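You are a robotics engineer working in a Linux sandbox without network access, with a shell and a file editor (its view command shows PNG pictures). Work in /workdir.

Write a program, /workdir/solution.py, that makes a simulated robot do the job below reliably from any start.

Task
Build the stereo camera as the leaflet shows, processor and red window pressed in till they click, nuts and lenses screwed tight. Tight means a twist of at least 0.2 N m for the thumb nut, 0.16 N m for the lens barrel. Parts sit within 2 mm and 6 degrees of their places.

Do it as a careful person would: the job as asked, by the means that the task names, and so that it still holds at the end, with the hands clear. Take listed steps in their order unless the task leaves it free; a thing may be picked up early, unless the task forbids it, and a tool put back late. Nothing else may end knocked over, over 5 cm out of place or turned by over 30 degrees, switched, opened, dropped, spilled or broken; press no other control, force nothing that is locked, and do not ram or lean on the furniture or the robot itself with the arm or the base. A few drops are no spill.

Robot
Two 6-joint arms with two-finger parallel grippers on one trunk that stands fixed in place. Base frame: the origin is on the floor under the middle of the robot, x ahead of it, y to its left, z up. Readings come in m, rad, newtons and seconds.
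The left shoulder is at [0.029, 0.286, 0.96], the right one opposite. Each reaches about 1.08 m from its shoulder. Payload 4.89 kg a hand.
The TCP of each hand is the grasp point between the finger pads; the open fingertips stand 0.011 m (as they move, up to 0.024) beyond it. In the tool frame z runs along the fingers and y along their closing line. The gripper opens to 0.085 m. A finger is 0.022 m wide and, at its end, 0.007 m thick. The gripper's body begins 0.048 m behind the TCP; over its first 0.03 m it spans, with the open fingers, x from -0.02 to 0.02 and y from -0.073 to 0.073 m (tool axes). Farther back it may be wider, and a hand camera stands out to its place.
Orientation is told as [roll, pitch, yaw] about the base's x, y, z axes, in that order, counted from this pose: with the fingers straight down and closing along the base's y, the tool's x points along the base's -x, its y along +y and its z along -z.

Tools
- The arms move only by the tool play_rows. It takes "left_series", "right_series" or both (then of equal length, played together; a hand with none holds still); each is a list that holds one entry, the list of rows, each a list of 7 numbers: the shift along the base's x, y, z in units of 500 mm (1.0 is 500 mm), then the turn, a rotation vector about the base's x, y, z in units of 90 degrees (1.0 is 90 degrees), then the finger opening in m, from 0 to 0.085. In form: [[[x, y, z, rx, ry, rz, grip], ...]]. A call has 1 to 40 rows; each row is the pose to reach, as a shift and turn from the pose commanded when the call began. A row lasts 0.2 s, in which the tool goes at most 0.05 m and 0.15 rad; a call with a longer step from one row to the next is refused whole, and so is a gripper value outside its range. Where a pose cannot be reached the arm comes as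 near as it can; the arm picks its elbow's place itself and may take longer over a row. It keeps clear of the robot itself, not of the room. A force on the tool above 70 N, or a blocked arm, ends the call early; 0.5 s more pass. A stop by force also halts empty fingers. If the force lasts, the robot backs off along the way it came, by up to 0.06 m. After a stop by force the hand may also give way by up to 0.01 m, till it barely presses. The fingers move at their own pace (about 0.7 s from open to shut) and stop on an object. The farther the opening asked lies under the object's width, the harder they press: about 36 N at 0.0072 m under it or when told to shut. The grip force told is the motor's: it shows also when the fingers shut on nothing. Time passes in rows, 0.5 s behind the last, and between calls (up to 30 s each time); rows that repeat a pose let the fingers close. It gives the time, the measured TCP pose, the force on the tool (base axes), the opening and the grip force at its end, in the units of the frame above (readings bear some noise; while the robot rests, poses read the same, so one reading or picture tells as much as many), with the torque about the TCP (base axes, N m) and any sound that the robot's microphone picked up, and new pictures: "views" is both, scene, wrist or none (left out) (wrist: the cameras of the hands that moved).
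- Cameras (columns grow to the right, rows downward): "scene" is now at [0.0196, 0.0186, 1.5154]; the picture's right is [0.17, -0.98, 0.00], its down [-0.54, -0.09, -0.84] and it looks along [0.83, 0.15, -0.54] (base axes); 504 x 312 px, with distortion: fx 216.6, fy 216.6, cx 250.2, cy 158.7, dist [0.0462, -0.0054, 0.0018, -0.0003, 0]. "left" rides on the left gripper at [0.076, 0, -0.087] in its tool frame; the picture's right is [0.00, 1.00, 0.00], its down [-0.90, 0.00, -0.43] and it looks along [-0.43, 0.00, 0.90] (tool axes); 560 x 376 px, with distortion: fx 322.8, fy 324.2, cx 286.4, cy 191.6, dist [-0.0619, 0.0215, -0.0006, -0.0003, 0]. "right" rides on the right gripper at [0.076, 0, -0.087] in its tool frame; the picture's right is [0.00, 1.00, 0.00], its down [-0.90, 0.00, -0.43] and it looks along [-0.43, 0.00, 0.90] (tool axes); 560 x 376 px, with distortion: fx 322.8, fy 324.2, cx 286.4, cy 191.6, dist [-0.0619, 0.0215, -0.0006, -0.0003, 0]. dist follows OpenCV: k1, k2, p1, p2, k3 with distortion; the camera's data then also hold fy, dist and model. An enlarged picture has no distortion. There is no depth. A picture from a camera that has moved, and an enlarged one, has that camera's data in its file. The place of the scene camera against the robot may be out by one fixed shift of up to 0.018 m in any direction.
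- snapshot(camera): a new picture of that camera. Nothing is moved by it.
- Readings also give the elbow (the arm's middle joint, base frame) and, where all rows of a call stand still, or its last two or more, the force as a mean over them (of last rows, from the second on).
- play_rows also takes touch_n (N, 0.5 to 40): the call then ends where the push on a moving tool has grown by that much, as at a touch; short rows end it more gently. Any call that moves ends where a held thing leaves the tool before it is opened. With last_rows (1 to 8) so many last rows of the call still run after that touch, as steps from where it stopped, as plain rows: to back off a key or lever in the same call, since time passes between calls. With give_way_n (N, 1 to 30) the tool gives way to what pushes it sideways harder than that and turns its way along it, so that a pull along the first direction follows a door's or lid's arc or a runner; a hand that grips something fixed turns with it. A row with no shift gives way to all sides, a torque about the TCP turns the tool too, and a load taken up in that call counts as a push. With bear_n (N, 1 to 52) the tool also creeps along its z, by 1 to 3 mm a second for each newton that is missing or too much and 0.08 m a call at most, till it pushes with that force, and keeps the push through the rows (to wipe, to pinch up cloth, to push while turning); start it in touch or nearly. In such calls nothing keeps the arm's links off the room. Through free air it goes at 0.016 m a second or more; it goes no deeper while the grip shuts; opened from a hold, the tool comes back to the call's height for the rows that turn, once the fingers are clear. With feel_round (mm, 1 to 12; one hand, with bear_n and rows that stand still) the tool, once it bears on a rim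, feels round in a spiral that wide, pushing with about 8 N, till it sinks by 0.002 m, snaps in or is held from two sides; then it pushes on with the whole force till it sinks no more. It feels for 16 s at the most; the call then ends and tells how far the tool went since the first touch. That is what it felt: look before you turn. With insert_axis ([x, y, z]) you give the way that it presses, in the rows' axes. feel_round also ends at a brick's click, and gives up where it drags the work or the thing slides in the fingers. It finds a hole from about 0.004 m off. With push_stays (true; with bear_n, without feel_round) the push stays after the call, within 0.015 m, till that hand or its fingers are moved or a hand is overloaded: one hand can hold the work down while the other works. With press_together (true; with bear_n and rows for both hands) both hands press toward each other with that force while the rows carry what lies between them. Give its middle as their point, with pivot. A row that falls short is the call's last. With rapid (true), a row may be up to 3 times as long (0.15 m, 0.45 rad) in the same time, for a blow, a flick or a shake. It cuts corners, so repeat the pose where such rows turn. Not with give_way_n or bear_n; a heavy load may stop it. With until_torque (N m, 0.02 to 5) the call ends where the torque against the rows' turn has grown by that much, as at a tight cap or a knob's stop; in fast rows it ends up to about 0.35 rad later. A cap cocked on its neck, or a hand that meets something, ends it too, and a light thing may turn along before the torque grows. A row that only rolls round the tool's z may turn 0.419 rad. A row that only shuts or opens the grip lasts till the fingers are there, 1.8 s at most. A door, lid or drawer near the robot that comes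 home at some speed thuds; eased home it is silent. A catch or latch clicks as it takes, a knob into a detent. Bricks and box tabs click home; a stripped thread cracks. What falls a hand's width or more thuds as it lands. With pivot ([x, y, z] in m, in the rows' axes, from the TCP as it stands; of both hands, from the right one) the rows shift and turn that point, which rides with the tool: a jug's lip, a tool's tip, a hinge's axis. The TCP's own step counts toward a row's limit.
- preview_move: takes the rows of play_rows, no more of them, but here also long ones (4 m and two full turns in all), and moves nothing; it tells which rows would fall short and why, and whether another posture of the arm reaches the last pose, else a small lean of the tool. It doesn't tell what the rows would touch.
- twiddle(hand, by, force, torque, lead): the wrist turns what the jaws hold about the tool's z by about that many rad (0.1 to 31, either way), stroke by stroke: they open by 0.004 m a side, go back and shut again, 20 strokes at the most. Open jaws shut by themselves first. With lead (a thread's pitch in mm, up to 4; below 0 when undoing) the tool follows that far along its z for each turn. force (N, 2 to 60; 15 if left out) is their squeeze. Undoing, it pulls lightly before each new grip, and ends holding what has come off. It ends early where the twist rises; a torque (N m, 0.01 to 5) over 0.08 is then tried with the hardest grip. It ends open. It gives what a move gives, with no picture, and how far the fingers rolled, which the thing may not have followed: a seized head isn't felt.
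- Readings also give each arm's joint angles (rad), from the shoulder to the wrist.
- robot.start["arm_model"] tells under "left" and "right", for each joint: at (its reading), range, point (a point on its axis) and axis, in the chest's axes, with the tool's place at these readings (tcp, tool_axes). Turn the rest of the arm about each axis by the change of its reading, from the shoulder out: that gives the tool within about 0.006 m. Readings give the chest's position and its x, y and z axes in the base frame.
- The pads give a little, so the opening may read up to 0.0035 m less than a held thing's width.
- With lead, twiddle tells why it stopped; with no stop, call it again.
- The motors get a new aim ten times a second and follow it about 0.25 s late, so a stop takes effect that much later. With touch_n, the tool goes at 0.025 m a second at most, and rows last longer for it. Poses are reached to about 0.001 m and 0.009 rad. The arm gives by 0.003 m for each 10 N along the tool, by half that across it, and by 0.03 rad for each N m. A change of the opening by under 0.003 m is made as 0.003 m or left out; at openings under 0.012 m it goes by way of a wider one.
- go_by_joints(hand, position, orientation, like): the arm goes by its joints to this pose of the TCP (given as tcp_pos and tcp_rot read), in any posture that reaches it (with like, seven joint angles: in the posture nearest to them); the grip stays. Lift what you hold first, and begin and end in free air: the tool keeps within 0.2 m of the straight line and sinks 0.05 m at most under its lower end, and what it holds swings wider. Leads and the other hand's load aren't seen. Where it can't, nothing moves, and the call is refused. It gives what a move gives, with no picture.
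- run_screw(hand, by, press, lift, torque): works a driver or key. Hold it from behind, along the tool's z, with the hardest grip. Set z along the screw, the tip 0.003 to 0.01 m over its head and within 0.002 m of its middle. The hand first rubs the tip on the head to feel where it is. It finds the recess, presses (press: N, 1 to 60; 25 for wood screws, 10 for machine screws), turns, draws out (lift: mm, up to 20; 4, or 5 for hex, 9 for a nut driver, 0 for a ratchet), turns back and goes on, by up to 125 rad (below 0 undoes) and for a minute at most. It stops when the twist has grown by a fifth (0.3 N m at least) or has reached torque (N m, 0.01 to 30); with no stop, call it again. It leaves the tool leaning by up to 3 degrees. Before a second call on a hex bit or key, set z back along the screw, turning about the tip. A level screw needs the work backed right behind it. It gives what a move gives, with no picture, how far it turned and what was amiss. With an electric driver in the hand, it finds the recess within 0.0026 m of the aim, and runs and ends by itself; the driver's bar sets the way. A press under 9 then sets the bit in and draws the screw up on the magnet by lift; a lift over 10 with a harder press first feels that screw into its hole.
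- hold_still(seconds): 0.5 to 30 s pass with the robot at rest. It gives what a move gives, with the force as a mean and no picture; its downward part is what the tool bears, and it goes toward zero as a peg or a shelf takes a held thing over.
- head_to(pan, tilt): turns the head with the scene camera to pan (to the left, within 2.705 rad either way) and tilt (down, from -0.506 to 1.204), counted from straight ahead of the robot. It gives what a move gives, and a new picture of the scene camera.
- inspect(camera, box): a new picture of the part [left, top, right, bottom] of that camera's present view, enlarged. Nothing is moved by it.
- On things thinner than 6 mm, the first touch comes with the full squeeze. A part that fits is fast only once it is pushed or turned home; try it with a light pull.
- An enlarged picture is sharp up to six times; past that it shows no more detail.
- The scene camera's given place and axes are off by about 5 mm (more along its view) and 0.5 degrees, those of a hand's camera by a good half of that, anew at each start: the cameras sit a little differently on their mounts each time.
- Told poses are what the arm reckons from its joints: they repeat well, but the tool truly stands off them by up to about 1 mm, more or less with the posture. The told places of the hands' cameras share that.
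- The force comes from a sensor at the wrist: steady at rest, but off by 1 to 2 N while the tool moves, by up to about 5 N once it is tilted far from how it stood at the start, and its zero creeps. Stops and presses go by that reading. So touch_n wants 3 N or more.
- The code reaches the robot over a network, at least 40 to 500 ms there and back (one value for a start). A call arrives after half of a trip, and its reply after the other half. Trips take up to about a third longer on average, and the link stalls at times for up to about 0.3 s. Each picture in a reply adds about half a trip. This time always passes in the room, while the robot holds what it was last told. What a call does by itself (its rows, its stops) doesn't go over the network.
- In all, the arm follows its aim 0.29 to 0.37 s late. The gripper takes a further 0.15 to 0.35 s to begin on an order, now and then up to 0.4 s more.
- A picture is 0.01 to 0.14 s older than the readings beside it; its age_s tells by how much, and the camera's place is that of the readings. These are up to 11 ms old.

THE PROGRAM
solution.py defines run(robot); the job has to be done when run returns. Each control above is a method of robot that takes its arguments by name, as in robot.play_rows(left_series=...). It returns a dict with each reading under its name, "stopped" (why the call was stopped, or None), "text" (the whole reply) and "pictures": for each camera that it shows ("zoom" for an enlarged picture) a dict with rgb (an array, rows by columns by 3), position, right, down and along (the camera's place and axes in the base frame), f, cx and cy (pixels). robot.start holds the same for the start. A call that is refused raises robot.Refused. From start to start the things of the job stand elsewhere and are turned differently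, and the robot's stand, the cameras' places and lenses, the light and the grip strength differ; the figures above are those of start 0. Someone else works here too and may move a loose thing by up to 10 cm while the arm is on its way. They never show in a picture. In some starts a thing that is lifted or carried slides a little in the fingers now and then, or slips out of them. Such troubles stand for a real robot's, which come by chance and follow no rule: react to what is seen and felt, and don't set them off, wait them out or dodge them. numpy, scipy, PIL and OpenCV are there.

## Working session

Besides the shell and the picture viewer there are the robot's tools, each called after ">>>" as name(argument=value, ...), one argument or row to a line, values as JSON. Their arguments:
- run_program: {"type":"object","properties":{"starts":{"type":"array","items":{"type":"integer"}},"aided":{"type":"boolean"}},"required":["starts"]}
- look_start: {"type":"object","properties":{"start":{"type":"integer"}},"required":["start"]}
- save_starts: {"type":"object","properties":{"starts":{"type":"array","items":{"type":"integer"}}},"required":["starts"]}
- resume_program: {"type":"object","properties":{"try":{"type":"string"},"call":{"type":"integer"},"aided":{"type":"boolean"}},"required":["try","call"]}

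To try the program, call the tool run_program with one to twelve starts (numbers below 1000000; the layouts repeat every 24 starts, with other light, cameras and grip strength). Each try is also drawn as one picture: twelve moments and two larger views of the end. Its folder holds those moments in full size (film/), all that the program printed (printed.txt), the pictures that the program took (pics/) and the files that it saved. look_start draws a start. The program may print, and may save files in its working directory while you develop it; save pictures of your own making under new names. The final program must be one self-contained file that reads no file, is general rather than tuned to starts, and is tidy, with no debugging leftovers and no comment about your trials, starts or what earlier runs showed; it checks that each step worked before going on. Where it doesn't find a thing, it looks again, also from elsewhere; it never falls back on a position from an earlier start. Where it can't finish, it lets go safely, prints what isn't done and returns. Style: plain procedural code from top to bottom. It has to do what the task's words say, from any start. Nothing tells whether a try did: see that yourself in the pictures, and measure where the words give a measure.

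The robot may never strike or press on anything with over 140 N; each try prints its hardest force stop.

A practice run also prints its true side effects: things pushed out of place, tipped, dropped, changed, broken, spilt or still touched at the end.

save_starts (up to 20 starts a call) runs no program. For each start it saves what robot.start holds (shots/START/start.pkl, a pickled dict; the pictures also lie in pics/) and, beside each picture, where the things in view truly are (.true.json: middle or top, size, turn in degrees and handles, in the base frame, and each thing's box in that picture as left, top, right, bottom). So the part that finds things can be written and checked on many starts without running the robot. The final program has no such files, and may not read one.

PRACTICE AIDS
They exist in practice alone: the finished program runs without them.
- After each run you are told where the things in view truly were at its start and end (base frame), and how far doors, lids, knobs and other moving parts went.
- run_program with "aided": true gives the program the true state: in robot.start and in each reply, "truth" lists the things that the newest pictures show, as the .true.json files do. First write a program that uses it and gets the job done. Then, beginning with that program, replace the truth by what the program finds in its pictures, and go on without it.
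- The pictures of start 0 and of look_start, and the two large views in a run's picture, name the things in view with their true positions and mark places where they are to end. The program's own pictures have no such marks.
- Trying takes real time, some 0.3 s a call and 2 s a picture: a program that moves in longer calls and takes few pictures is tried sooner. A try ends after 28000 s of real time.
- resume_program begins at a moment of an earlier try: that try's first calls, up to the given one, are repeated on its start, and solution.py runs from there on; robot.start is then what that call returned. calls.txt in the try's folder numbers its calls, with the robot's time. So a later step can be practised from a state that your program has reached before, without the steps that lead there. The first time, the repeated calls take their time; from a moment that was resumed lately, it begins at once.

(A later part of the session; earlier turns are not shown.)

>>> run_program(
  starts=[2],
  aided=true,
)

```text
start 2: the program ran to its end; ended at 6 s after 6 calls; force stops 0; side effects: none; picture: runs/003_start2/film.png
truly, at the start (base frame, m): back plate middle [0.776, 0.258, 0.752], turned 79.0 degrees; sensor board middle [0.678, 0.325, 0.747], turned 118.0 degrees; filter cell middle [0.707, 0.445, 0.747], turned 59.0 degrees; sensor board middle [0.647, -0.24, 0.747], turned 7.0 degrees; filter cell middle [0.654, 0.175, 0.747], turned -49.0 degrees; dot projector middle [0.726, -0.173, 0.752], turned -31.0 degrees; front cover middle [0.911, 0.097, 0.757], turned 88.0 degrees; processor module middle [0.857, 0.429, 0.749], turned -100.0 degrees; thumb nut middle [0.911, 0.327, 0.747], turned 56.0 degrees; thumb nut middle [0.762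, -0.217, 0.747], turned 82.0 degrees; projector window middle [0.711, -0.001, 0.748], turned -56.0 degrees; lens barrel middle [0.92, 0.434, 0.756], turned -161.0 degrees; lens barrel middle [0.647, 0.048, 0.756], turned -138.0 degrees
truly, at the end (base frame, m): back plate middle [0.776, 0.258, 0.752], turned 79.0 degrees; sensor board middle [0.678, 0.325, 0.747], turned 118.0 degrees; filter cell middle [0.707, 0.445, 0.747], turned 59.0 degrees; sensor board middle [0.647, -0.24, 0.747], turned 7.0 degrees; filter cell middle [0.654, 0.175, 0.747], turned -49.0 degrees; front cover middle [0.911, 0.097, 0.757], turned 88.0 degrees; processor module middle [0.857, 0.429, 0.749], turned -100.0 degrees; thumb nut middle [0.911, 0.327, 0.747], turned 56.0 degrees; thumb nut middle [0.762, -0.217, 0.747], turned 82.0 degrees; projector window middle [0.711, -0.001, 0.748], turned -56.0 degrees; lens barrel middle [0.92, 0.434, 0.756], turned -161.0 degrees; lens barrel middle [0.647, 0.048, 0.756], turned -138.0 degrees; leaflet middle [1.171, 0.037, 0.873], turned -91.0 degrees
 [[1.0, -0.0004, 0.0], [0.0004, 1.0, 0.0], [0.0, 0.0, 1.0]]
head pan, tilt: [0.101, 0.782]
4.04 times; it has an f, cx and cy of its own
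{'position': array([0.0102, 0.0098, 1.4941]), 'right': array([ 0.1015, -0.9948,  0.    ]), 'down': array([-0.7013, -0.0715, -0.7093]), 'along': array([ 0.7056,  0.072 , -0.705 ]), 'f': 923.7, 'cx': 192.5, 'cy': 428.1, 'age_s': 0.05} (313, 504, 3)
t: 4.9
left_tcp_pos: [0.4992, 0.4421, 1.0523]
left_tcp_rot: [0.0, 0.0, 0.0]
left_wrist_force: [-0.2, -0.8, -0.1]
left_ft_torque: [0.1, -0.02, 0.0]
left_opening: 0.0853
left_finger_force: 0.0
left_joint angles: [-0.36, -0.15, 0.0, 1.941, 1.791, 1.571, -0.36]
left_elbow: [0.0029, 0.3911, 1.3799]
right_tcp_pos: [0.8503, 0.0006, 0.98]
right_tcp_rot: [0.0, -0.782, -0.002]
right_wrist_force: [1.3, -2.0, 1.0]
right_ft_torque: [0.19, 0.25, 0.22]
right_opening: 0.0853
right_finger_force: 0.1
right_joint angles: [0.417, 0.813, 0.0, 1.199, 2.749, 1.862, 0.305]
right_elbow: [0.339, -0.289, 1.252]
left joints allow a turn about the tool's z of: [2.618, -3.316]
right joints allow a turn about the tool's z of: [2.618, -3.316]
chest position: [-0.0001, 0.0002, 0.9603]
chest axes: [[1.0, 0.0001, 0.0], [-0.0001, 1.0, -0.0001], [0.0, 0.0001, 1.0]]
head pan, tilt: [0.101, 0.782]
1.95 times; it has an f, cx and cy of its own
{'position': array([7.347e-01, 9.000e-04, 9.875e-01]), 'right': array([9.0e-04, 1.0e+00, 1.1e-03]), 'down': array([ 0.3362, -0.0014,  0.9418]), 'along': array([ 9.418e-01, -5.000e-04, -3.362e-01]), 'f': 627.9, 'cx': 292.7, 'cy': 381.9, 'age_s': 0.021} (375, 560, 3)
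1.94 times; it has an f, cx and cy of its own
{'position': array([7.347e-01, 7.000e-04, 9.876e-01]), 'right': array([8.0e-04, 1.0e+00, 1.3e-03]), 'down': array([ 0.3361, -0.0015,  0.9418]), 'along': array([ 9.418e-01, -4.000e-04, -3.362e-01]), 'f': 627.5, 'cx': 292.7, 'cy': 7.3, 'age_s': 0.038} (375, 560, 3)
1.91 times; it has an f, cx and cy of its own
{'position': array([7.347e-01, 7.000e-04, 9.876e-01]), 'right': array([8.0e-04, 1.0e+00, 1.4e-03]), 'down': array([ 0.3362, -0.0016,  0.9418]), 'along': array([ 9.418e-01, -3.000e-04, -3.362e-01]), 'f': 617.8, 'cx': 572.1, 'cy': 381.5, 'age_s': 0.03} (375, 560, 3)
1.91 times; it has an f, cx and cy of its own
{'position': array([7.347e-01, 7.000e-04, 9.876e-01]), 'right': array([8.0e-04, 1.0e+00, 1.4e-03]), 'down': array([ 0.3362, -0.0016,  0.9418]), 'along': array([ 9.418e-01, -3.000e-04, -3.362e-01]), 'f': 618.1, 'cx': 12.3, 'cy': 381.6, 'age_s': 0.023} (375, 560, 3)
```

```bash
cd /workdir; ls -R runs/003_start2; cat runs/003_start2/calls.txt
```

```text
runs/003_start2:
calls.txt
film
film.png
pics
printed.txt
solution.py

runs/003_start2/film:
00_0s.png
01_0s.png
02_0s.png
03_5s.png
04_5s.png
05_5s.png
06_5s.png
07_5s.png
08_5s.png
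09_6s.png
10_6s.png
11_6s.png

runs/003_start2/pics:
000_left.json
000_left.png
000_right.json
000_right.png
000_scene.json
000_scene.png
001_zoom.json
001_zoom.png
002_left.json
002_left.png
002_right.json
002_right.png
002_scene.json
002_scene.png
003_zoom.json
003_zoom.png
004_zoom.json
004_zoom.png
005_zoom.json
005_zoom.png
006_zoom.json
006_zoom.png
1 0.1 s inspect
2 4.9 s play_rows
3 5.2 s inspect
4 5.3 s inspect
5 5.5 s inspect
6 5.7 s inspect
```

View /workdir/runs/003_start2/film.png

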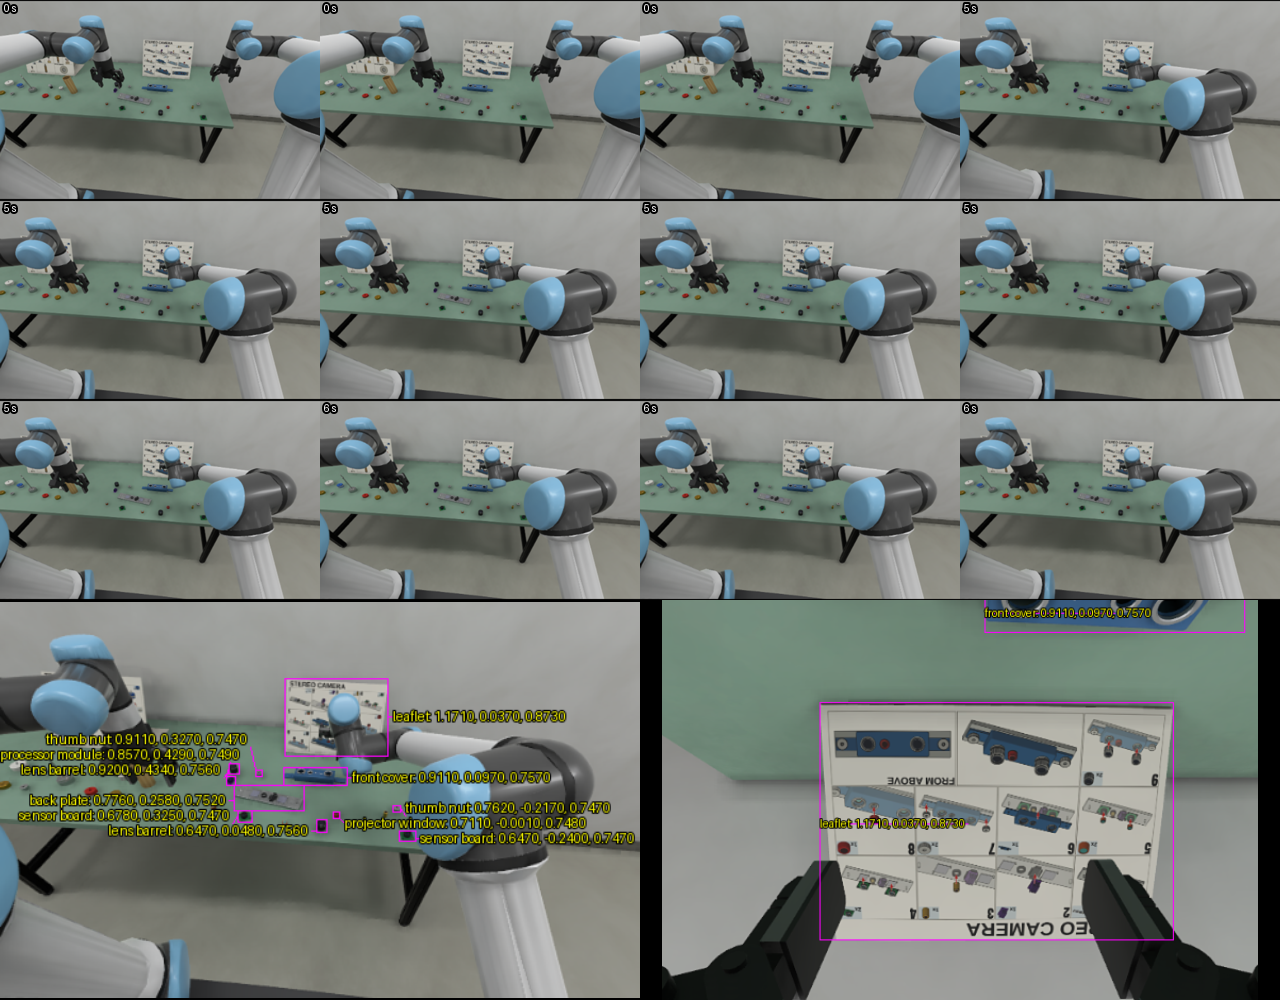

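```bash
cd /workdir; cat > solution.py <<'E'
import numpy as np
from PIL import Image
def run(robot):
    p=np.array(robot.start['right_tcp_pos'])
    tgt=np.array([0.88,0.035,1.0])
    N=20
    rows=[]
    for i in range(1,N+1):
        s=i/N
        rows.append(list((tgt-p)*s/0.5)+[0,-0.62*s,0,0.085])
    lrows=[[-0.1*i/N,0.3*i/N,0,0,0,0,0.085] for i in range(1,N+1)]
    r=robot.play_rows(right_series=[rows],left_series=[lrows],views='wrist')
    pic=r['pictures']['right']
    print(r['truth'])
    t=[t for t in r['truth'] if t['name']=='leaflet'] if isinstance(r['truth'],list) else None
    # mosaic
    tiles=[]
    for j in range(4):
        for i in range(4):
            b=[130+i*80,20+j*54,130+i*80+93,20+j*54+63]
            r=robot.inspect(camera='right',box=b)
E
```

```text
(no output)
```

>>> run_program(
  starts=[2],
  aided=true,
)

```text
start 2: the program ran to its end; ended at 7 s after 17 calls; force stops 0; side effects: none; picture: runs/004_start2/film.png
truly, at the start (base frame, m): back plate middle [0.776, 0.258, 0.752], turned 79.0 degrees; sensor board middle [0.678, 0.325, 0.747], turned 118.0 degrees; filter cell middle [0.707, 0.445, 0.747], turned 59.0 degrees; sensor board middle [0.647, -0.24, 0.747], turned 7.0 degrees; filter cell middle [0.654, 0.175, 0.747], turned -49.0 degrees; dot projector middle [0.726, -0.173, 0.752], turned -31.0 degrees; front cover middle [0.911, 0.097, 0.757], turned 88.0 degrees; processor module middle [0.857, 0.429, 0.749], turned -100.0 degrees; thumb nut middle [0.911, 0.327, 0.747], turned 56.0 degrees; thumb nut middle [0.762, -0.217, 0.747], turned 82.0 degrees; projector window middle [0.711, -0.001, 0.748], turned -56.0 degrees; lens barrel middle [0.92, 0.434, 0.756], turned -161.0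 degrees; lens barrel middle [0.647, 0.048, 0.756], turned -138.0 degrees
truly, at the end (base frame, m): back plate middle [0.776, 0.258, 0.752], turned 79.0 degrees; sensor board middle [0.678, 0.325, 0.747], turned 118.0 degrees; filter cell middle [0.707, 0.445, 0.747], turned 59.0 degrees; filter cell middle [0.654, 0.175, 0.747], turned -49.0 degrees; front cover middle [0.911, 0.097, 0.757], turned 88.0 degrees; processor module middle [0.857, 0.429, 0.749], turned -100.0 degrees; thumb nut middle [0.911, 0.327, 0.747], turned 56.0 degrees; projector window middle [0.711, -0.001, 0.748], turned -56.0 degrees; lens barrel middle [0.92, 0.434, 0.756], turned -161.0 degrees; lens barrel middle [0.647, 0.048, 0.756], turned -138.0 degrees; leaflet middle [1.171, 0.037, 0.873], turned -91.0 degrees
[{'name': 'back plate', 'centre': [0.776, 0.258, 0.752], 'size': [0.258, 0.058, 0.024], 'yaw': 79.0, 'tilt': 0, 'foot_top_z': [0.74, 0.764]}, {'name': 'sensor board', 'centre': [0.678, 0.325, 0.747], 'size': [0.041, 0.041, 0.014], 'yaw': 118.0, 'tilt': 0, 'foot_top_z': [0.74, 0.754]}, {'name': 'filter cell', 'centre': [0.707, 0.445, 0.747], 'size': [0.018, 0.018, 0.014], 'yaw': 59.0, 'tilt': 0, 'foot_top_z': [0.74, 0.754]}, {'name': 'sensor board', 'centre': [0.647, -0.24, 0.747], 'size': [0.041, 0.041, 0.014], 'yaw': 7.0, 'tilt': 0, 'foot_top_z': [0.74, 0.754]}, {'name': 'filter cell', 'centre': [0.654, 0.175, 0.747], 'size': [0.018, 0.018, 0.014], 'yaw': -49.0, 'tilt': 0, 'foot_top_z': [0.74, 0.754]}, {'name': 'front cover', 'centre': [0.911, 0.097, 0.757], 'size': [0.254, 0.054, 0.035], 'yaw': 88.0, 'tilt': 0, 'foot_top_z': [0.74, 0.775]}, {'name': 'processor module', 'centre': [0.857, 0.429, 0.749], 'size': [0.022, 0.038, 0.019], 'yaw': -100.0, 'tilt': 0, 'foot_top_z':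 [0.74, 0.759]}, {'name': 'thumb nut', 'centre': [0.911, 0.327, 0.747], 'size': [0.026, 0.026, 0.015], 'yaw': 56.0, 'tilt': 0, 'foot_top_z': [0.74, 0.755]}, {'name': 'thumb nut', 'centre': [0.762, -0.217, 0.747], 'size': [0.026, 0.026, 0.015], 'yaw': 82.0, 'tilt': 0, 'foot_top_z': [0.74, 0.755]}, {'name': 'projector window', 'centre': [0.711, -0.001, 0.748], 'size': [0.022, 0.022, 0.016], 'yaw': -56.0, 'tilt': 0, 'foot_top_z': [0.74, 0.756]}, {'name': 'lens barrel', 'centre': [0.92, 0.434, 0.756], 'size': [0.033, 0.033, 0.033], 'yaw': -161.0, 'tilt': 0, 'foot_top_z': [0.74, 0.773]}, {'name': 'lens barrel', 'centre': [0.647, 0.048, 0.756], 'size': [0.033, 0.033, 0.033], 'yaw': -138.0, 'tilt': 0, 'foot_top_z': [0.74, 0.773]}, {'name': 'leaflet', 'centre': [1.171, 0.037, 0.873], 'size': [0.42, 0.193, 0.265], 'yaw': -91.0, 'tilt': 0, 'foot_top_z': [0.74, 1.005]}]
```

```bash
cd /workdir; cat > mos.py <<'E'
import json,glob,sys,numpy as np,cv2
d='runs/004_start2/pics/'
F=1900
out=np.zeros((1500,2300,3),np.uint8)
for f in sorted(glob.glob(d+'*zoom.png')):
    j=json.load(open(f[:-4]+'.json')); im=cv2.imread(f)
    s=F/j['f']
    M=np.array([[s,0,1000-s*j['cx']],[0,s,1050-s*j['cy']]])
    w=cv2.warpAffine(im,M,(2300,1500),flags=cv2.INTER_CUBIC)
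    m=cv2.warpAffine(np.ones(im.shape[:2],np.uint8),M,(2300,1500),flags=0)
    m=cv2.erode(m,np.ones((7,7),np.uint8))
    out[m>0]=w[m>0]
out=out[::-1,::-1]
cv2.imwrite('pics/leaflet.png',out)
E
python3 mos.py
```

```text
(no output)
```

View /workdir/pics/leaflet.png

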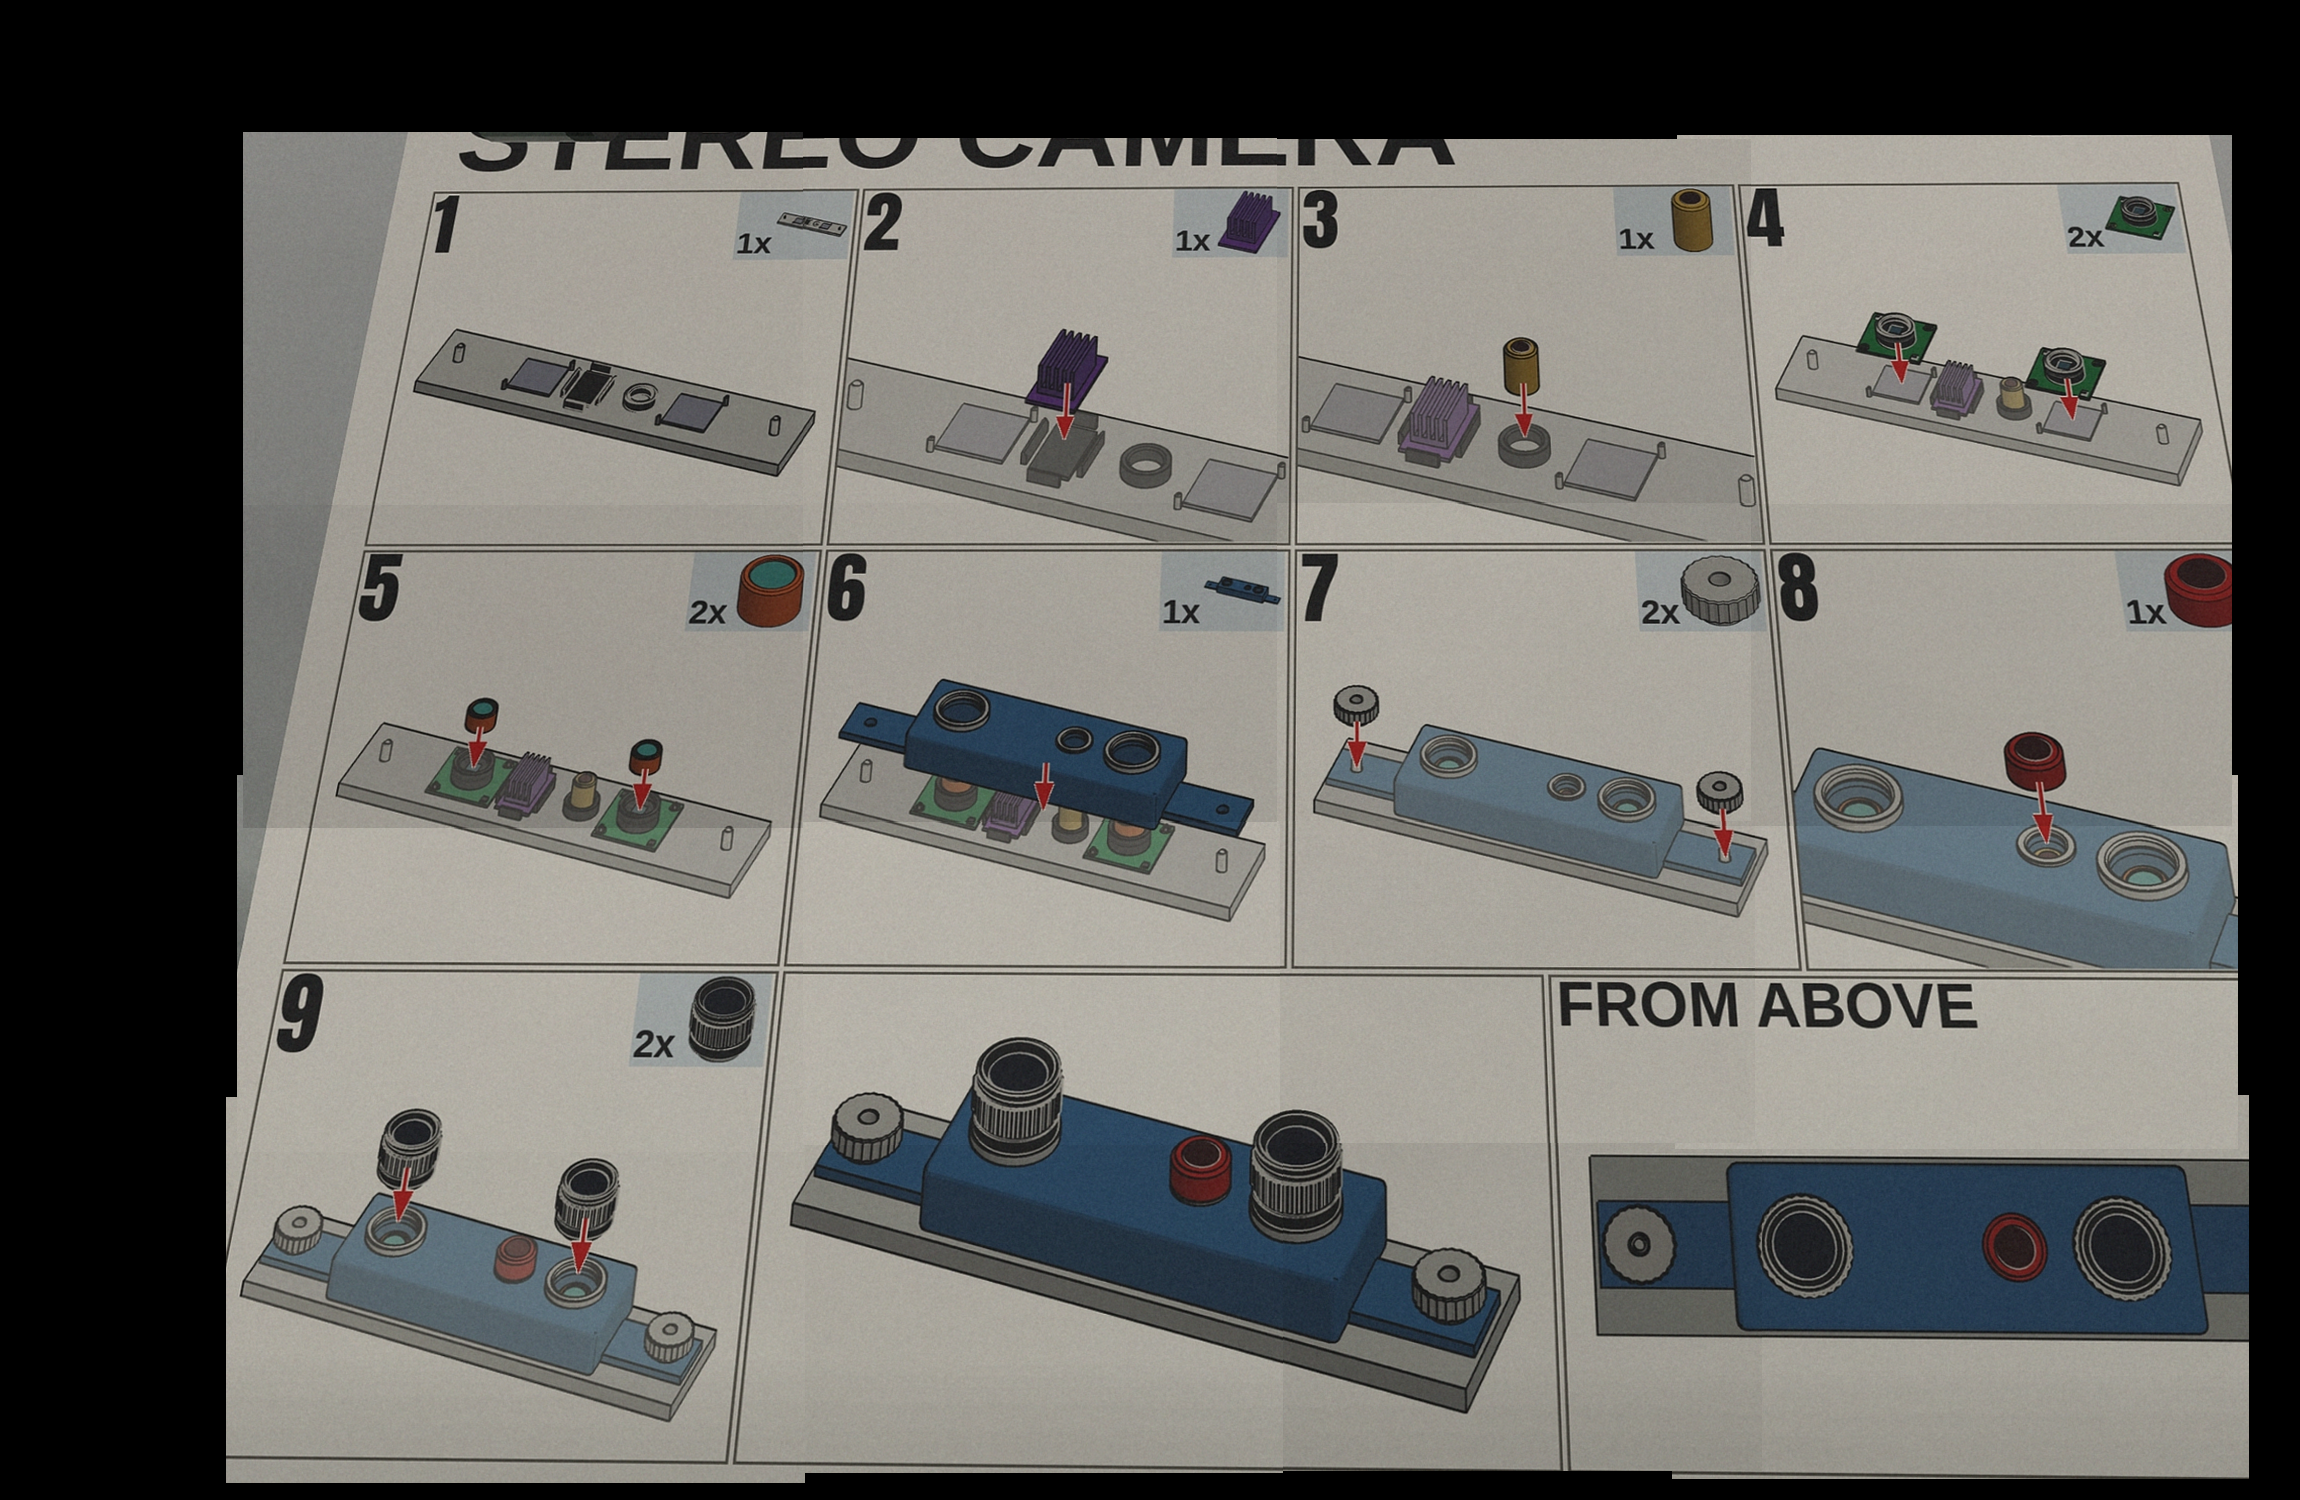

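```bash
mkdir -p /workdir/dev; cd /workdir; cat > dev/lib0.py <<'E'
import numpy as np, pickle, cv2, time
from scipy.spatial.transform import Rotation as Rot
R0=np.diag([-1.,1.,-1.])
S={}
def note(r):
    S['r']=r if 'left_tcp_pos' in r else S['r']
    if 'truth' in r: S['truth']=r['truth']
    return r
def pose(h):
    r=S['r']
    return np.array(r[h+'_tcp_pos'],float), Rot.from_euler('xyz',r[h+'_tcp_rot']).as_matrix()@R0
def down(yaw,pitch=0.):
    return Rot.from_euler('z',yaw).as_matrix()@Rot.from_euler('y',pitch).as_matrix()@R0
def move(h,p=None,R=None,grip=None,step=0.045,hold=1,rv=None,**kw):
    p0,Ra=pose(h)
    if grip is not None: S[h+'g']=grip
    g=S.setdefault(h+'g',0.085)
    d=np.zeros(3) if p is None else np.array(p)-p0
    if rv is None: rv=np.zeros(3) if R is None else Rot.from_matrix(R@Ra.T).as_rotvec()
    rv=np.array(rv,float)
    n=max(1,int(np.ceil(max(np.linalg.norm(d)/step,np.linalg.norm(rv)/0.14))))
    n=min(n,40-hold)
    rows=[list(d*min(i,n)/n/0.5)+list(rv*min(i,n)/n/(np.pi/2))+[g] for i in range(1,n+1+hold)]
    return note(S['robot'].play_rows(**{h+'_series':[rows]},**kw))
def proj(pic,P):
    q=np.array(P)-np.array(pic['position'])
    z=q@np.array(pic['along'])
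    x=q@np.array(pic['right'])/z; y=q@np.array(pic['down'])/z
    if 'dist' in pic:
        k1,k2,p1,p2,k3=pic['dist']; r2=x*x+y*y; s=1+k1*r2+k2*r2*r2
        x,y=x*s+2*p1*x*y+p2*(r2+2*x*x),y*s+p1*(r2+2*y*y)+2*p2*x*y
    return np.array([pic['cx']+pic['f']*x,pic['cy']+pic.get('fy',pic['f'])*y]),z
def zoom(h,pic,P,rad):
    uv,z=proj(pic,P)
    hh=max(rad*pic['f']/z,31); ww=hh*560/376
    b=[int(uv[0]-ww),int(uv[1]-hh),int(uv[0]+ww),int(uv[1]+hh)]
    b=[max(b[0],0),max(b[1],0),min(b[2],560),min(b[3],376)]
    return S['robot'].inspect(camera=h,box=b)['pictures']['zoom']
def brief(r,h):
    return 't %.1f pos %s rot %s F %s T %s open %s gf %s stopped %s'%(r['t'],r[h+'_tcp_pos'],r[h+'_tcp_rot'],r[h+'_wrist_force'],r[h+'_ft_torque'],r[h+'_opening'],r[h+'_finger_force'],r['stopped'])
E
cat > dev/e1.py <<'E'
def run(robot):
    S['robot']=robot; note(robot.start)
    truth=robot.start['truth']
    log=[]
    def look(h,name,P,yaw,rad,hgt=0.06):
        r=move(h,[P[0],P[1],P[2]+hgt],down(yaw),views='wrist',hold=2)
        print(name,brief(r,h))
        pic=r['pictures'][h]
        z=zoom(h,pic,P,rad)
        log.append(dict(name=name,P=P,hand=h,pic=pic,zoom=z,r={k:v for k,v in r.items() if k not in('pictures',)}))
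    T={}
    for t in truth: T.setdefault(t['name'],[]).append(t)
    p=np.array(T['back plate'][0]['centre'])
    for yaw in (0,1.57,-1.57):
        for dy in (-0.11,-0.05,0,0.05,0.11):
            look('left','plate',p+[0,dy,0],yaw,0.032,0.06)
    for nm,i in (('processor module',0),('sensor board',0),('sensor board',1),('filter cell',0),('thumb nut',0),('thumb nut',1),('lens barrel',0),('lens barrel',1),('dot projector',0),('projector window',0),('filter cell',1)):
        t=T[nm][i]; P=np.array(t['centre'])
        h='left' if P[1]>0 else 'right'
        if P[0]>0.95: continue
        if h=='right' and not S.get('parked'):
            pass
        other='left' if h=='right' else 'right'
        move(other,[0.55,0.42 if other=='left' else -0.42,1.0],down(0))
        move(h,[P[0],P[1],0.86],down(0))
        for yaw in (0,1.2):
            look(h,nm,P,yaw,max(t['size'])*0.75,0.05)
        move(h,[P[0],P[1],0.86],down(0))
    move('right',[0.55,-0.42,1.0],down(0))
    p=np.array(T['front cover'][0]['centre'])
    move('left',[0.85,0.12,0.9],down(0))
    for dy in (-0.11,-0.05,0,0.05,0.11):
        P=p+[0,dy,0]
        r=move('left',[0.89,P[1],0.86],down(0),views='wrist',hold=2)
        pic=r['pictures']['left']; z=zoom('left',pic,P,0.04)
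        log.append(dict(name='cover',P=P,hand='left',pic=pic,zoom=z,r={k:v for k,v in r.items() if k not in('pictures',)}))
    pickle.dump(log,open('log.pkl','wb'))
E
cat dev/lib0.py dev/e1.py > solution.py
```

```text
(no output)
```

>>> run_program(
  starts=[3],
  aided=true,
)

```text
start 3: the program ran to its end; ended at 202 s after 112 calls; force stops 0; side effects: none; picture: runs/005_start3/film.png
truly, at the start (base frame, m): back plate middle [0.795, 0.145, 0.752], turned -90.0 degrees; sensor board middle [0.677, 0.44, 0.747], turned 17.0 degrees; filter cell middle [0.989, 0.306, 0.747], turned -62.0 degrees; sensor board middle [0.691, 0.167, 0.747], turned 3.0 degrees; filter cell middle [0.711, 0.027, 0.747], turned -72.0 degrees; dot projector middle [0.765, -0.109, 0.752], turned -92.0 degrees; front cover middle [0.949, 0.121, 0.757], turned 91.0 degrees; processor module middle [0.859, 0.23, 0.749], turned -12.0 degrees; thumb nut middle [0.763, 0.432, 0.747], turned -146.0 degrees; thumb nut middle [0.679, 0.088, 0.747], turned -37.0 degrees; projector window middle [0.877, -0.073, 0.748], turned -173.0 degrees; lens barrel middle [0.747, 0.506, 0.756], turned 140.0 degrees; lens barrel middle [0.771, -0.179, 0.756], turned 130.0 degrees
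truly, at the end (base frame, m): back plate middle [0.795, 0.145, 0.752], turned -90.0 degrees; filter cell middle [0.989, 0.306, 0.747], turned -62.0 degrees; sensor board middle [0.691, 0.167, 0.747], turned 3.0 degrees; filter cell middle [0.711, 0.027, 0.747], turned -72.0 degrees; dot projector middle [0.765, -0.109, 0.752], turned -92.0 degrees; front cover middle [0.949, 0.121, 0.757], turned 91.0 degrees; processor module middle [0.859, 0.23, 0.749], turned -12.0 degrees; thumb nut middle [0.679, 0.088, 0.747], turned -37.0 degrees; projector window middle [0.877, -0.073, 0.748], turned -173.0 degrees; lens barrel middle [0.771, -0.179, 0.756], turned 130.0 degrees; leaflet middle [1.126, 0.072, 0.873], turned -93.0 degrees
pos [0.6771, 0.4401, 0.7971] rot [0.0, -0.002, 1.196] F [0.1, -0.3, 0.4] T [0.05, 0.02, 0.01] open 0.0851 gf 0.0 stopped None
sensor board t 78.2 pos [0.6913, 0.167, 0.7972] rot [-0.007, -0.004, -0.007] F [0.3, 0.1, -0.1] T [-0.01, 0.04, 0.01] open 0.0851 gf 0.1 stopped None
sensor board t 82.2 pos [0.6912, 0.1671, 0.7972] rot [0.0, 0.002, 1.204] F [0.6, -0.5, -0.3] T [0.08, 0.08, 0.0] open 0.0851 gf 0.0 stopped None
thumb nut t 91.8 pos [0.7635, 0.4313, 0.7968] rot [0.005, 0.001, -0.002] F [0.0, -1.0, 0.3] T [0.15, 0.0, 0.01] open 0.0851 gf 0.0 stopped None
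thumb nut t 95.9 pos [0.763, 0.4322, 0.7972] rot [-0.002, 0.002, 1.201] F [0.1, -0.4, 0.0] T [0.07, 0.01, 0.01] open 0.0851 gf 0.0 stopped None
thumb nut t 105.7 pos [0.6795, 0.088, 0.7967] rot [0.0, -0.005, 0.004] F [0.2, 0.0, 0.4] T [0.01, 0.03, 0.01] open 0.0851 gf 0.1 stopped None
thumb nut t 109.6 pos [0.6795, 0.088, 0.7966] rot [0.002, 0.002, 1.201] F [-0.5, -0.4, -0.2] T [0.06, -0.07, 0.01] open 0.0851 gf 0.1 stopped None
lens barrel t 119.9 pos [0.7464, 0.5063, 0.8062] rot [0.003, -0.003, -0.002] F [0.7, -0.6, -0.5] T [0.1, 0.1, 0.01] open 0.0851 gf 0.0 stopped None
lens barrel t 123.9 pos [0.7471, 0.5058, 0.8061] rot [-0.005, -0.004, 1.201] F [-0.6, -0.2, 0.4] T [0.03, -0.07, 0.01] open 0.0851 gf 0.1 stopped None
lens barrel t 134.8 pos [0.7714, -0.1795, 0.8064] rot [0.0, 0.0, -0.003] F [0.1, -0.8, 0.4] T [0.11, 0.01, -0.02] open 0.0851 gf 0.0 stopped None
lens barrel t 138.7 pos [0.7709, -0.1791, 0.806] rot [0.002, -0.002, 1.203] F [0.2, -0.9, 0.3] T [0.13, 0.04, 0.01] open 0.0851 gf 0.0 stopped None
dot projector t 147.5 pos [0.765, -0.1087, 0.802] rot [-0.001, -0.002, 0.004] F [-0.1, -0.7, 0.6] T [0.09, -0.04, -0.01] open 0.0851 gf 0.0 stopped None
dot projector t 151.6 pos [0.7649, -0.1088, 0.802] rot [0.002, -0.003, 1.197] F [-0.2, -0.2, 0.4] T [0.04, -0.03, -0.01] open 0.0851 gf 0.0 stopped None
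projector window t 160.7 pos [0.8768, -0.073, 0.7972] rot [0.002, 0.002, -0.002] F [-0.7, -0.7, 0.8] T [0.1, -0.11, 0.0] open 0.0851 gf 0.0 stopped None
projector window t 164.7 pos [0.8774, -0.0728, 0.7989] rot [0.0, -0.001, 1.205] F [-0.1, -0.3, 0.3] T [0.04, -0.03, -0.01] open 0.0851 gf 0.1 stopped None
filter cell t 177.3 pos [0.7113, 0.0274, 0.7972] rot [0.0, 0.003, 0.005] F [-0.2, -0.4, 0.7] T [0.07, -0.02, 0.01] open 0.0851 gf 0.1 stopped None
filter cell t 181.2 pos [0.7115, 0.0274, 0.7976] rot [-0.002, 0.0, 1.195] F [-0.4, -0.8, 0.1] T [0.13, -0.05, 0.01] open 0.0851 gf 0.1 stopped None
```

```bash
cd /workdir; ls runs/*start3; cat runs/*start3/printed.txt
```

```text
calls.txt
film
film.png
log.pkl
pics
printed.txt
solution.py
plate t 3.2 pos [0.7947, 0.0352, 0.8118] rot [0.0, -0.002, 0.0] F [0.3, 0.2, -0.5] T [-0.01, 0.04, 0.01] open 0.0851 gf 0.0 stopped None
plate t 5.8 pos [0.7951, 0.0949, 0.8125] rot [0.0, -0.002, 0.0] F [0.5, -1.1, 0.6] T [0.16, 0.06, 0.0] open 0.0851 gf 0.1 stopped None
plate t 8.3 pos [0.7951, 0.1454, 0.8117] rot [0.0, 0.005, 0.0] F [0.1, -1.5, -0.5] T [0.22, 0.01, 0.0] open 0.0851 gf 0.0 stopped None
plate t 10.9 pos [0.7949, 0.1948, 0.8122] rot [0.0, -0.002, 0.0] F [0.5, -0.7, -0.3] T [0.11, 0.06, 0.01] open 0.0851 gf 0.1 stopped None
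plate t 13.4 pos [0.7946, 0.255, 0.8115] rot [0.0, -0.002, 0.0] F [0.2, -0.7, -0.2] T [0.11, 0.02, 0.01] open 0.0851 gf 0.0 stopped None
plate t 18.2 pos [0.795, 0.0347, 0.8126] rot [0.004, 0.007, 1.569] F [-0.3, 0.1, -0.2] T [0.0, -0.03, 0.01] open 0.0851 gf 0.2 stopped None
plate t 20.8 pos [0.7957, 0.0956, 0.8117] rot [-0.005, -0.002, 1.569] F [0.0, -0.6, -0.6] T [0.1, 0.0, 0.01] open 0.0851 gf 0.0 stopped None
plate t 23.3 pos [0.7946, 0.1448, 0.8121] rot [0.002, -0.002, 1.569] F [0.8, -0.7, -0.8] T [0.11, 0.1, 0.01] open 0.0851 gf 0.1 stopped None
plate t 25.9 pos [0.7954, 0.1948, 0.8116] rot [0.002, -0.002, 1.569] F [0.0, 0.0, 0.0] T [0.01, -0.01, 0.0] open 0.0851 gf 0.0 stopped None
plate t 28.5 pos [0.7946, 0.255, 0.8126] rot [0.0, 0.0, 1.576] F [-0.1, -1.0, -0.2] T [0.16, -0.02, 0.01] open 0.0851 gf 0.1 stopped None
plate t 32.2 pos [0.7956, 0.1627, 0.8121] rot [-0.002, -0.002, 2.894] F [0.5, 0.2, -0.3] T [-0.03, 0.08, 0.01] open 0.0851 gf 0.1 stopped None
plate t 34.1 pos [0.7956, 0.163, 0.812] rot [-0.002, 0.0, 2.892] F [0.3, 0.1, -0.2] T [-0.01, 0.04, 0.01] open 0.0851 gf 0.1 stopped None
plate t 36.1 pos [0.7958, 0.1638, 0.812] rot [0.005, 0.002, 2.899] F [0.7, 0.6, 0.2] T [-0.08, 0.11, 0.01] open 0.0851 gf 0.0 stopped None
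plate t 38.1 pos [0.7954, 0.1647, 0.8119] rot [0.003, 0.002, 2.899] F [1.1, 0.0, 0.3] T [0.0, 0.16, 0.0] open 0.0851 gf 0.1 stopped None
plate t 40.0 pos [0.7955, 0.1657, 0.8118] rot [0.003, 0.002, 2.899] F [0.5, -0.4, -0.2] T [0.07, 0.06, 0.0] open 0.0851 gf 0.1 stopped None
processor module t 50.6 pos [0.8592, 0.2297, 0.799] rot [-0.002, -0.004, -0.002] F [0.0, -0.5, -0.3] T [0.09, 0.0, 0.01] open 0.0851 gf 0.1 stopped None
processor module t 54.6 pos [0.8588, 0.23, 0.7991] rot [-0.002, -0.002, 1.199] F [0.1, -0.9, -0.6] T [0.14, 0.01, 0.01] open 0.0851 gf 0.0 stopped None
sensor board t 64.4 pos [0.6771, 0.4402, 0.797] rot [0.0, -0.002, 0.002] F [0.3, -0.1, 0.6] T [0.04, 0.05, 0.01] open 0.0851 gf 0.0 stopped None
sensor board t 68.4 pos [0.6771, 0.4401, 0.7971] rot [0.0, -0.002, 1.196] F [0.1, -0.3, 0.4] T [0.05, 0.02, 0.01] open 0.0851 gf 0.0 stopped None
sensor board t 78.2 pos [0.6913, 0.167, 0.7972] rot [-0.007, -0.004, -0.007] F [0.3, 0.1, -0.1] T [-0.01, 0.04, 0.01] open 0.0851 gf 0.1 stopped None
sensor board t 82.2 pos [0.6912, 0.1671, 0.7972] rot [0.0, 0.002, 1.204] F [0.6, -0.5, -0.3] T [0.08, 0.08, 0.0] open 0.0851 gf 0.0 stopped None
thumb nut t 91.8 pos [0.7635, 0.4313, 0.7968] rot [0.005, 0.001, -0.002] F [0.0, -1.0, 0.3] T [0.15, 0.0, 0.01] open 0.0851 gf 0.0 stopped None
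thumb nut t 95.9 pos [0.763, 0.4322, 0.7972] rot [-0.002, 0.002, 1.201] F [0.1, -0.4, 0.0] T [0.07, 0.01, 0.01] open 0.0851 gf 0.0 stopped None
thumb nut t 105.7 pos [0.6795, 0.088, 0.7967] rot [0.0, -0.005, 0.004] F [0.2, 0.0, 0.4] T [0.01, 0.03, 0.01] open 0.0851 gf 0.1 stopped None
thumb nut t 109.6 pos [0.6795, 0.088, 0.7966] rot [0.002, 0.002, 1.201] F [-0.5, -0.4, -0.2] T [0.06, -0.07, 0.01] open 0.0851 gf 0.1 stopped None
lens barrel t 119.9 pos [0.7464, 0.5063, 0.8062] rot [0.003, -0.003, -0.002] F [0.7, -0.6, -0.5] T [0.1, 0.1, 0.01] open 0.0851 gf 0.0 stopped None
lens barrel t 123.9 pos [0.7471, 0.5058, 0.8061] rot [-0.005, -0.004, 1.201] F [-0.6, -0.2, 0.4] T [0.03, -0.07, 0.01] open 0.0851 gf 0.1 stopped None
lens barrel t 134.8 pos [0.7714, -0.1795, 0.8064] rot [0.0, 0.0, -0.003] F [0.1, -0.8, 0.4] T [0.11, 0.01, -0.02] open 0.0851 gf 0.0 stopped None
lens barrel t 138.7 pos [0.7709, -0.1791, 0.806] rot [0.002, -0.002, 1.203] F [0.2, -0.9, 0.3] T [0.13, 0.04, 0.01] open 0.0851 gf 0.0 stopped None
dot projector t 147.5 pos [0.765, -0.1087, 0.802] rot [-0.001, -0.002, 0.004] F [-0.1, -0.7, 0.6] T [0.09, -0.04, -0.01] open 0.0851 gf 0.0 stopped None
dot projector t 151.6 pos [0.7649, -0.1088, 0.802] rot [0.002, -0.003, 1.197] F [-0.2, -0.2, 0.4] T [0.04, -0.03, -0.01] open 0.0851 gf 0.0 stopped None
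projector window t 160.7 pos [0.8768, -0.073, 0.7972] rot [0.002, 0.002, -0.002] F [-0.7, -0.7, 0.8] T [0.1, -0.11, 0.0] open 0.0851 gf 0.0 stopped None
projector window t 164.7 pos [0.8774, -0.0728, 0.7989] rot [0.0, -0.001, 1.205] F [-0.1, -0.3, 0.3] T [0.04, -0.03, -0.01] open 0.0851 gf 0.1 stopped None
filter cell t 177.3 pos [0.7113, 0.0274, 0.7972] rot [0.0, 0.003, 0.005] F [-0.2, -0.4, 0.7] T [0.07, -0.02, 0.01] open 0.0851 gf 0.1 stopped None
filter cell t 181.2 pos [0.7115, 0.0274, 0.7976] rot [-0.002, 0.0, 1.195] F [-0.4, -0.8, 0.1] T [0.13, -0.05, 0.01] open 0.0851 gf 0.1 stopped None
```

```bash
cd /workdir; cat > dev/mont.py <<'E'
import numpy as np, cv2
def mont(ims,cols,name,labels=None,size=None,rgb=True):
    size=size or (560,376)
    rows=(len(ims)+cols-1)//cols
    out=np.zeros((rows*size[1],cols*size[0],3),np.uint8)
    for i,im in enumerate(ims):
        im=np.ascontiguousarray(im)
        if im.ndim==2: im=np.dstack([im]*3)
        im=im.astype(np.uint8)
        s=min(size[0]/im.shape[1],size[1]/im.shape[0])
        im=cv2.resize(im,(int(im.shape[1]*s),int(im.shape[0]*s)),interpolation=cv2.INTER_AREA if s<1 else cv2.INTER_CUBIC)
        if rgb: im=np.ascontiguousarray(im[:,:,::-1])
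        if labels: cv2.putText(im,str(labels[i]),(4,14),cv2.FONT_HERSHEY_SIMPLEX,0.45,(0,255,255),1,cv2.LINE_AA)
        y,x=(i//cols)*size[1],(i%cols)*size[0]
        out[y:y+im.shape[0],x:x+im.shape[1]]=im
    cv2.imwrite('/workdir/pics/'+name+'.png',out)
E
python3 - <<'E'
import sys; sys.path.insert(0,'dev')
from mont import *
import pickle
L=pickle.load(open('runs/005_start3/log.pkl','rb'))
mont([l['zoom']['rgb'] for l in L[:10]]+[L[2]['pic']['rgb'],L[7]['pic']['rgb']],3,'m1')
mont([l['zoom']['rgb'] for l in L[15:27]],3,'m2',[l['name'] for l in L[15:27]])
mont([l['zoom']['rgb'] for l in L[27:]],3,'m3',[l['name'] for l in L[27:]])
print([ (l['zoom']['f'],l['zoom']['rgb'].shape) for l in L[::4]])
E
```

```text
[(943.3, (375, 560, 3)), (943.3, (375, 560, 3)), (942.5, (375, 560, 3)), (936.3, (375, 560, 3)), (1006.2, (375, 560, 3)), (932.2, (375, 560, 3)), (1474.6, (375, 560, 3)), (1173.6, (375, 560, 3)), (1784.2, (375, 560, 3)), (1054.8, (375, 560, 3))]
```

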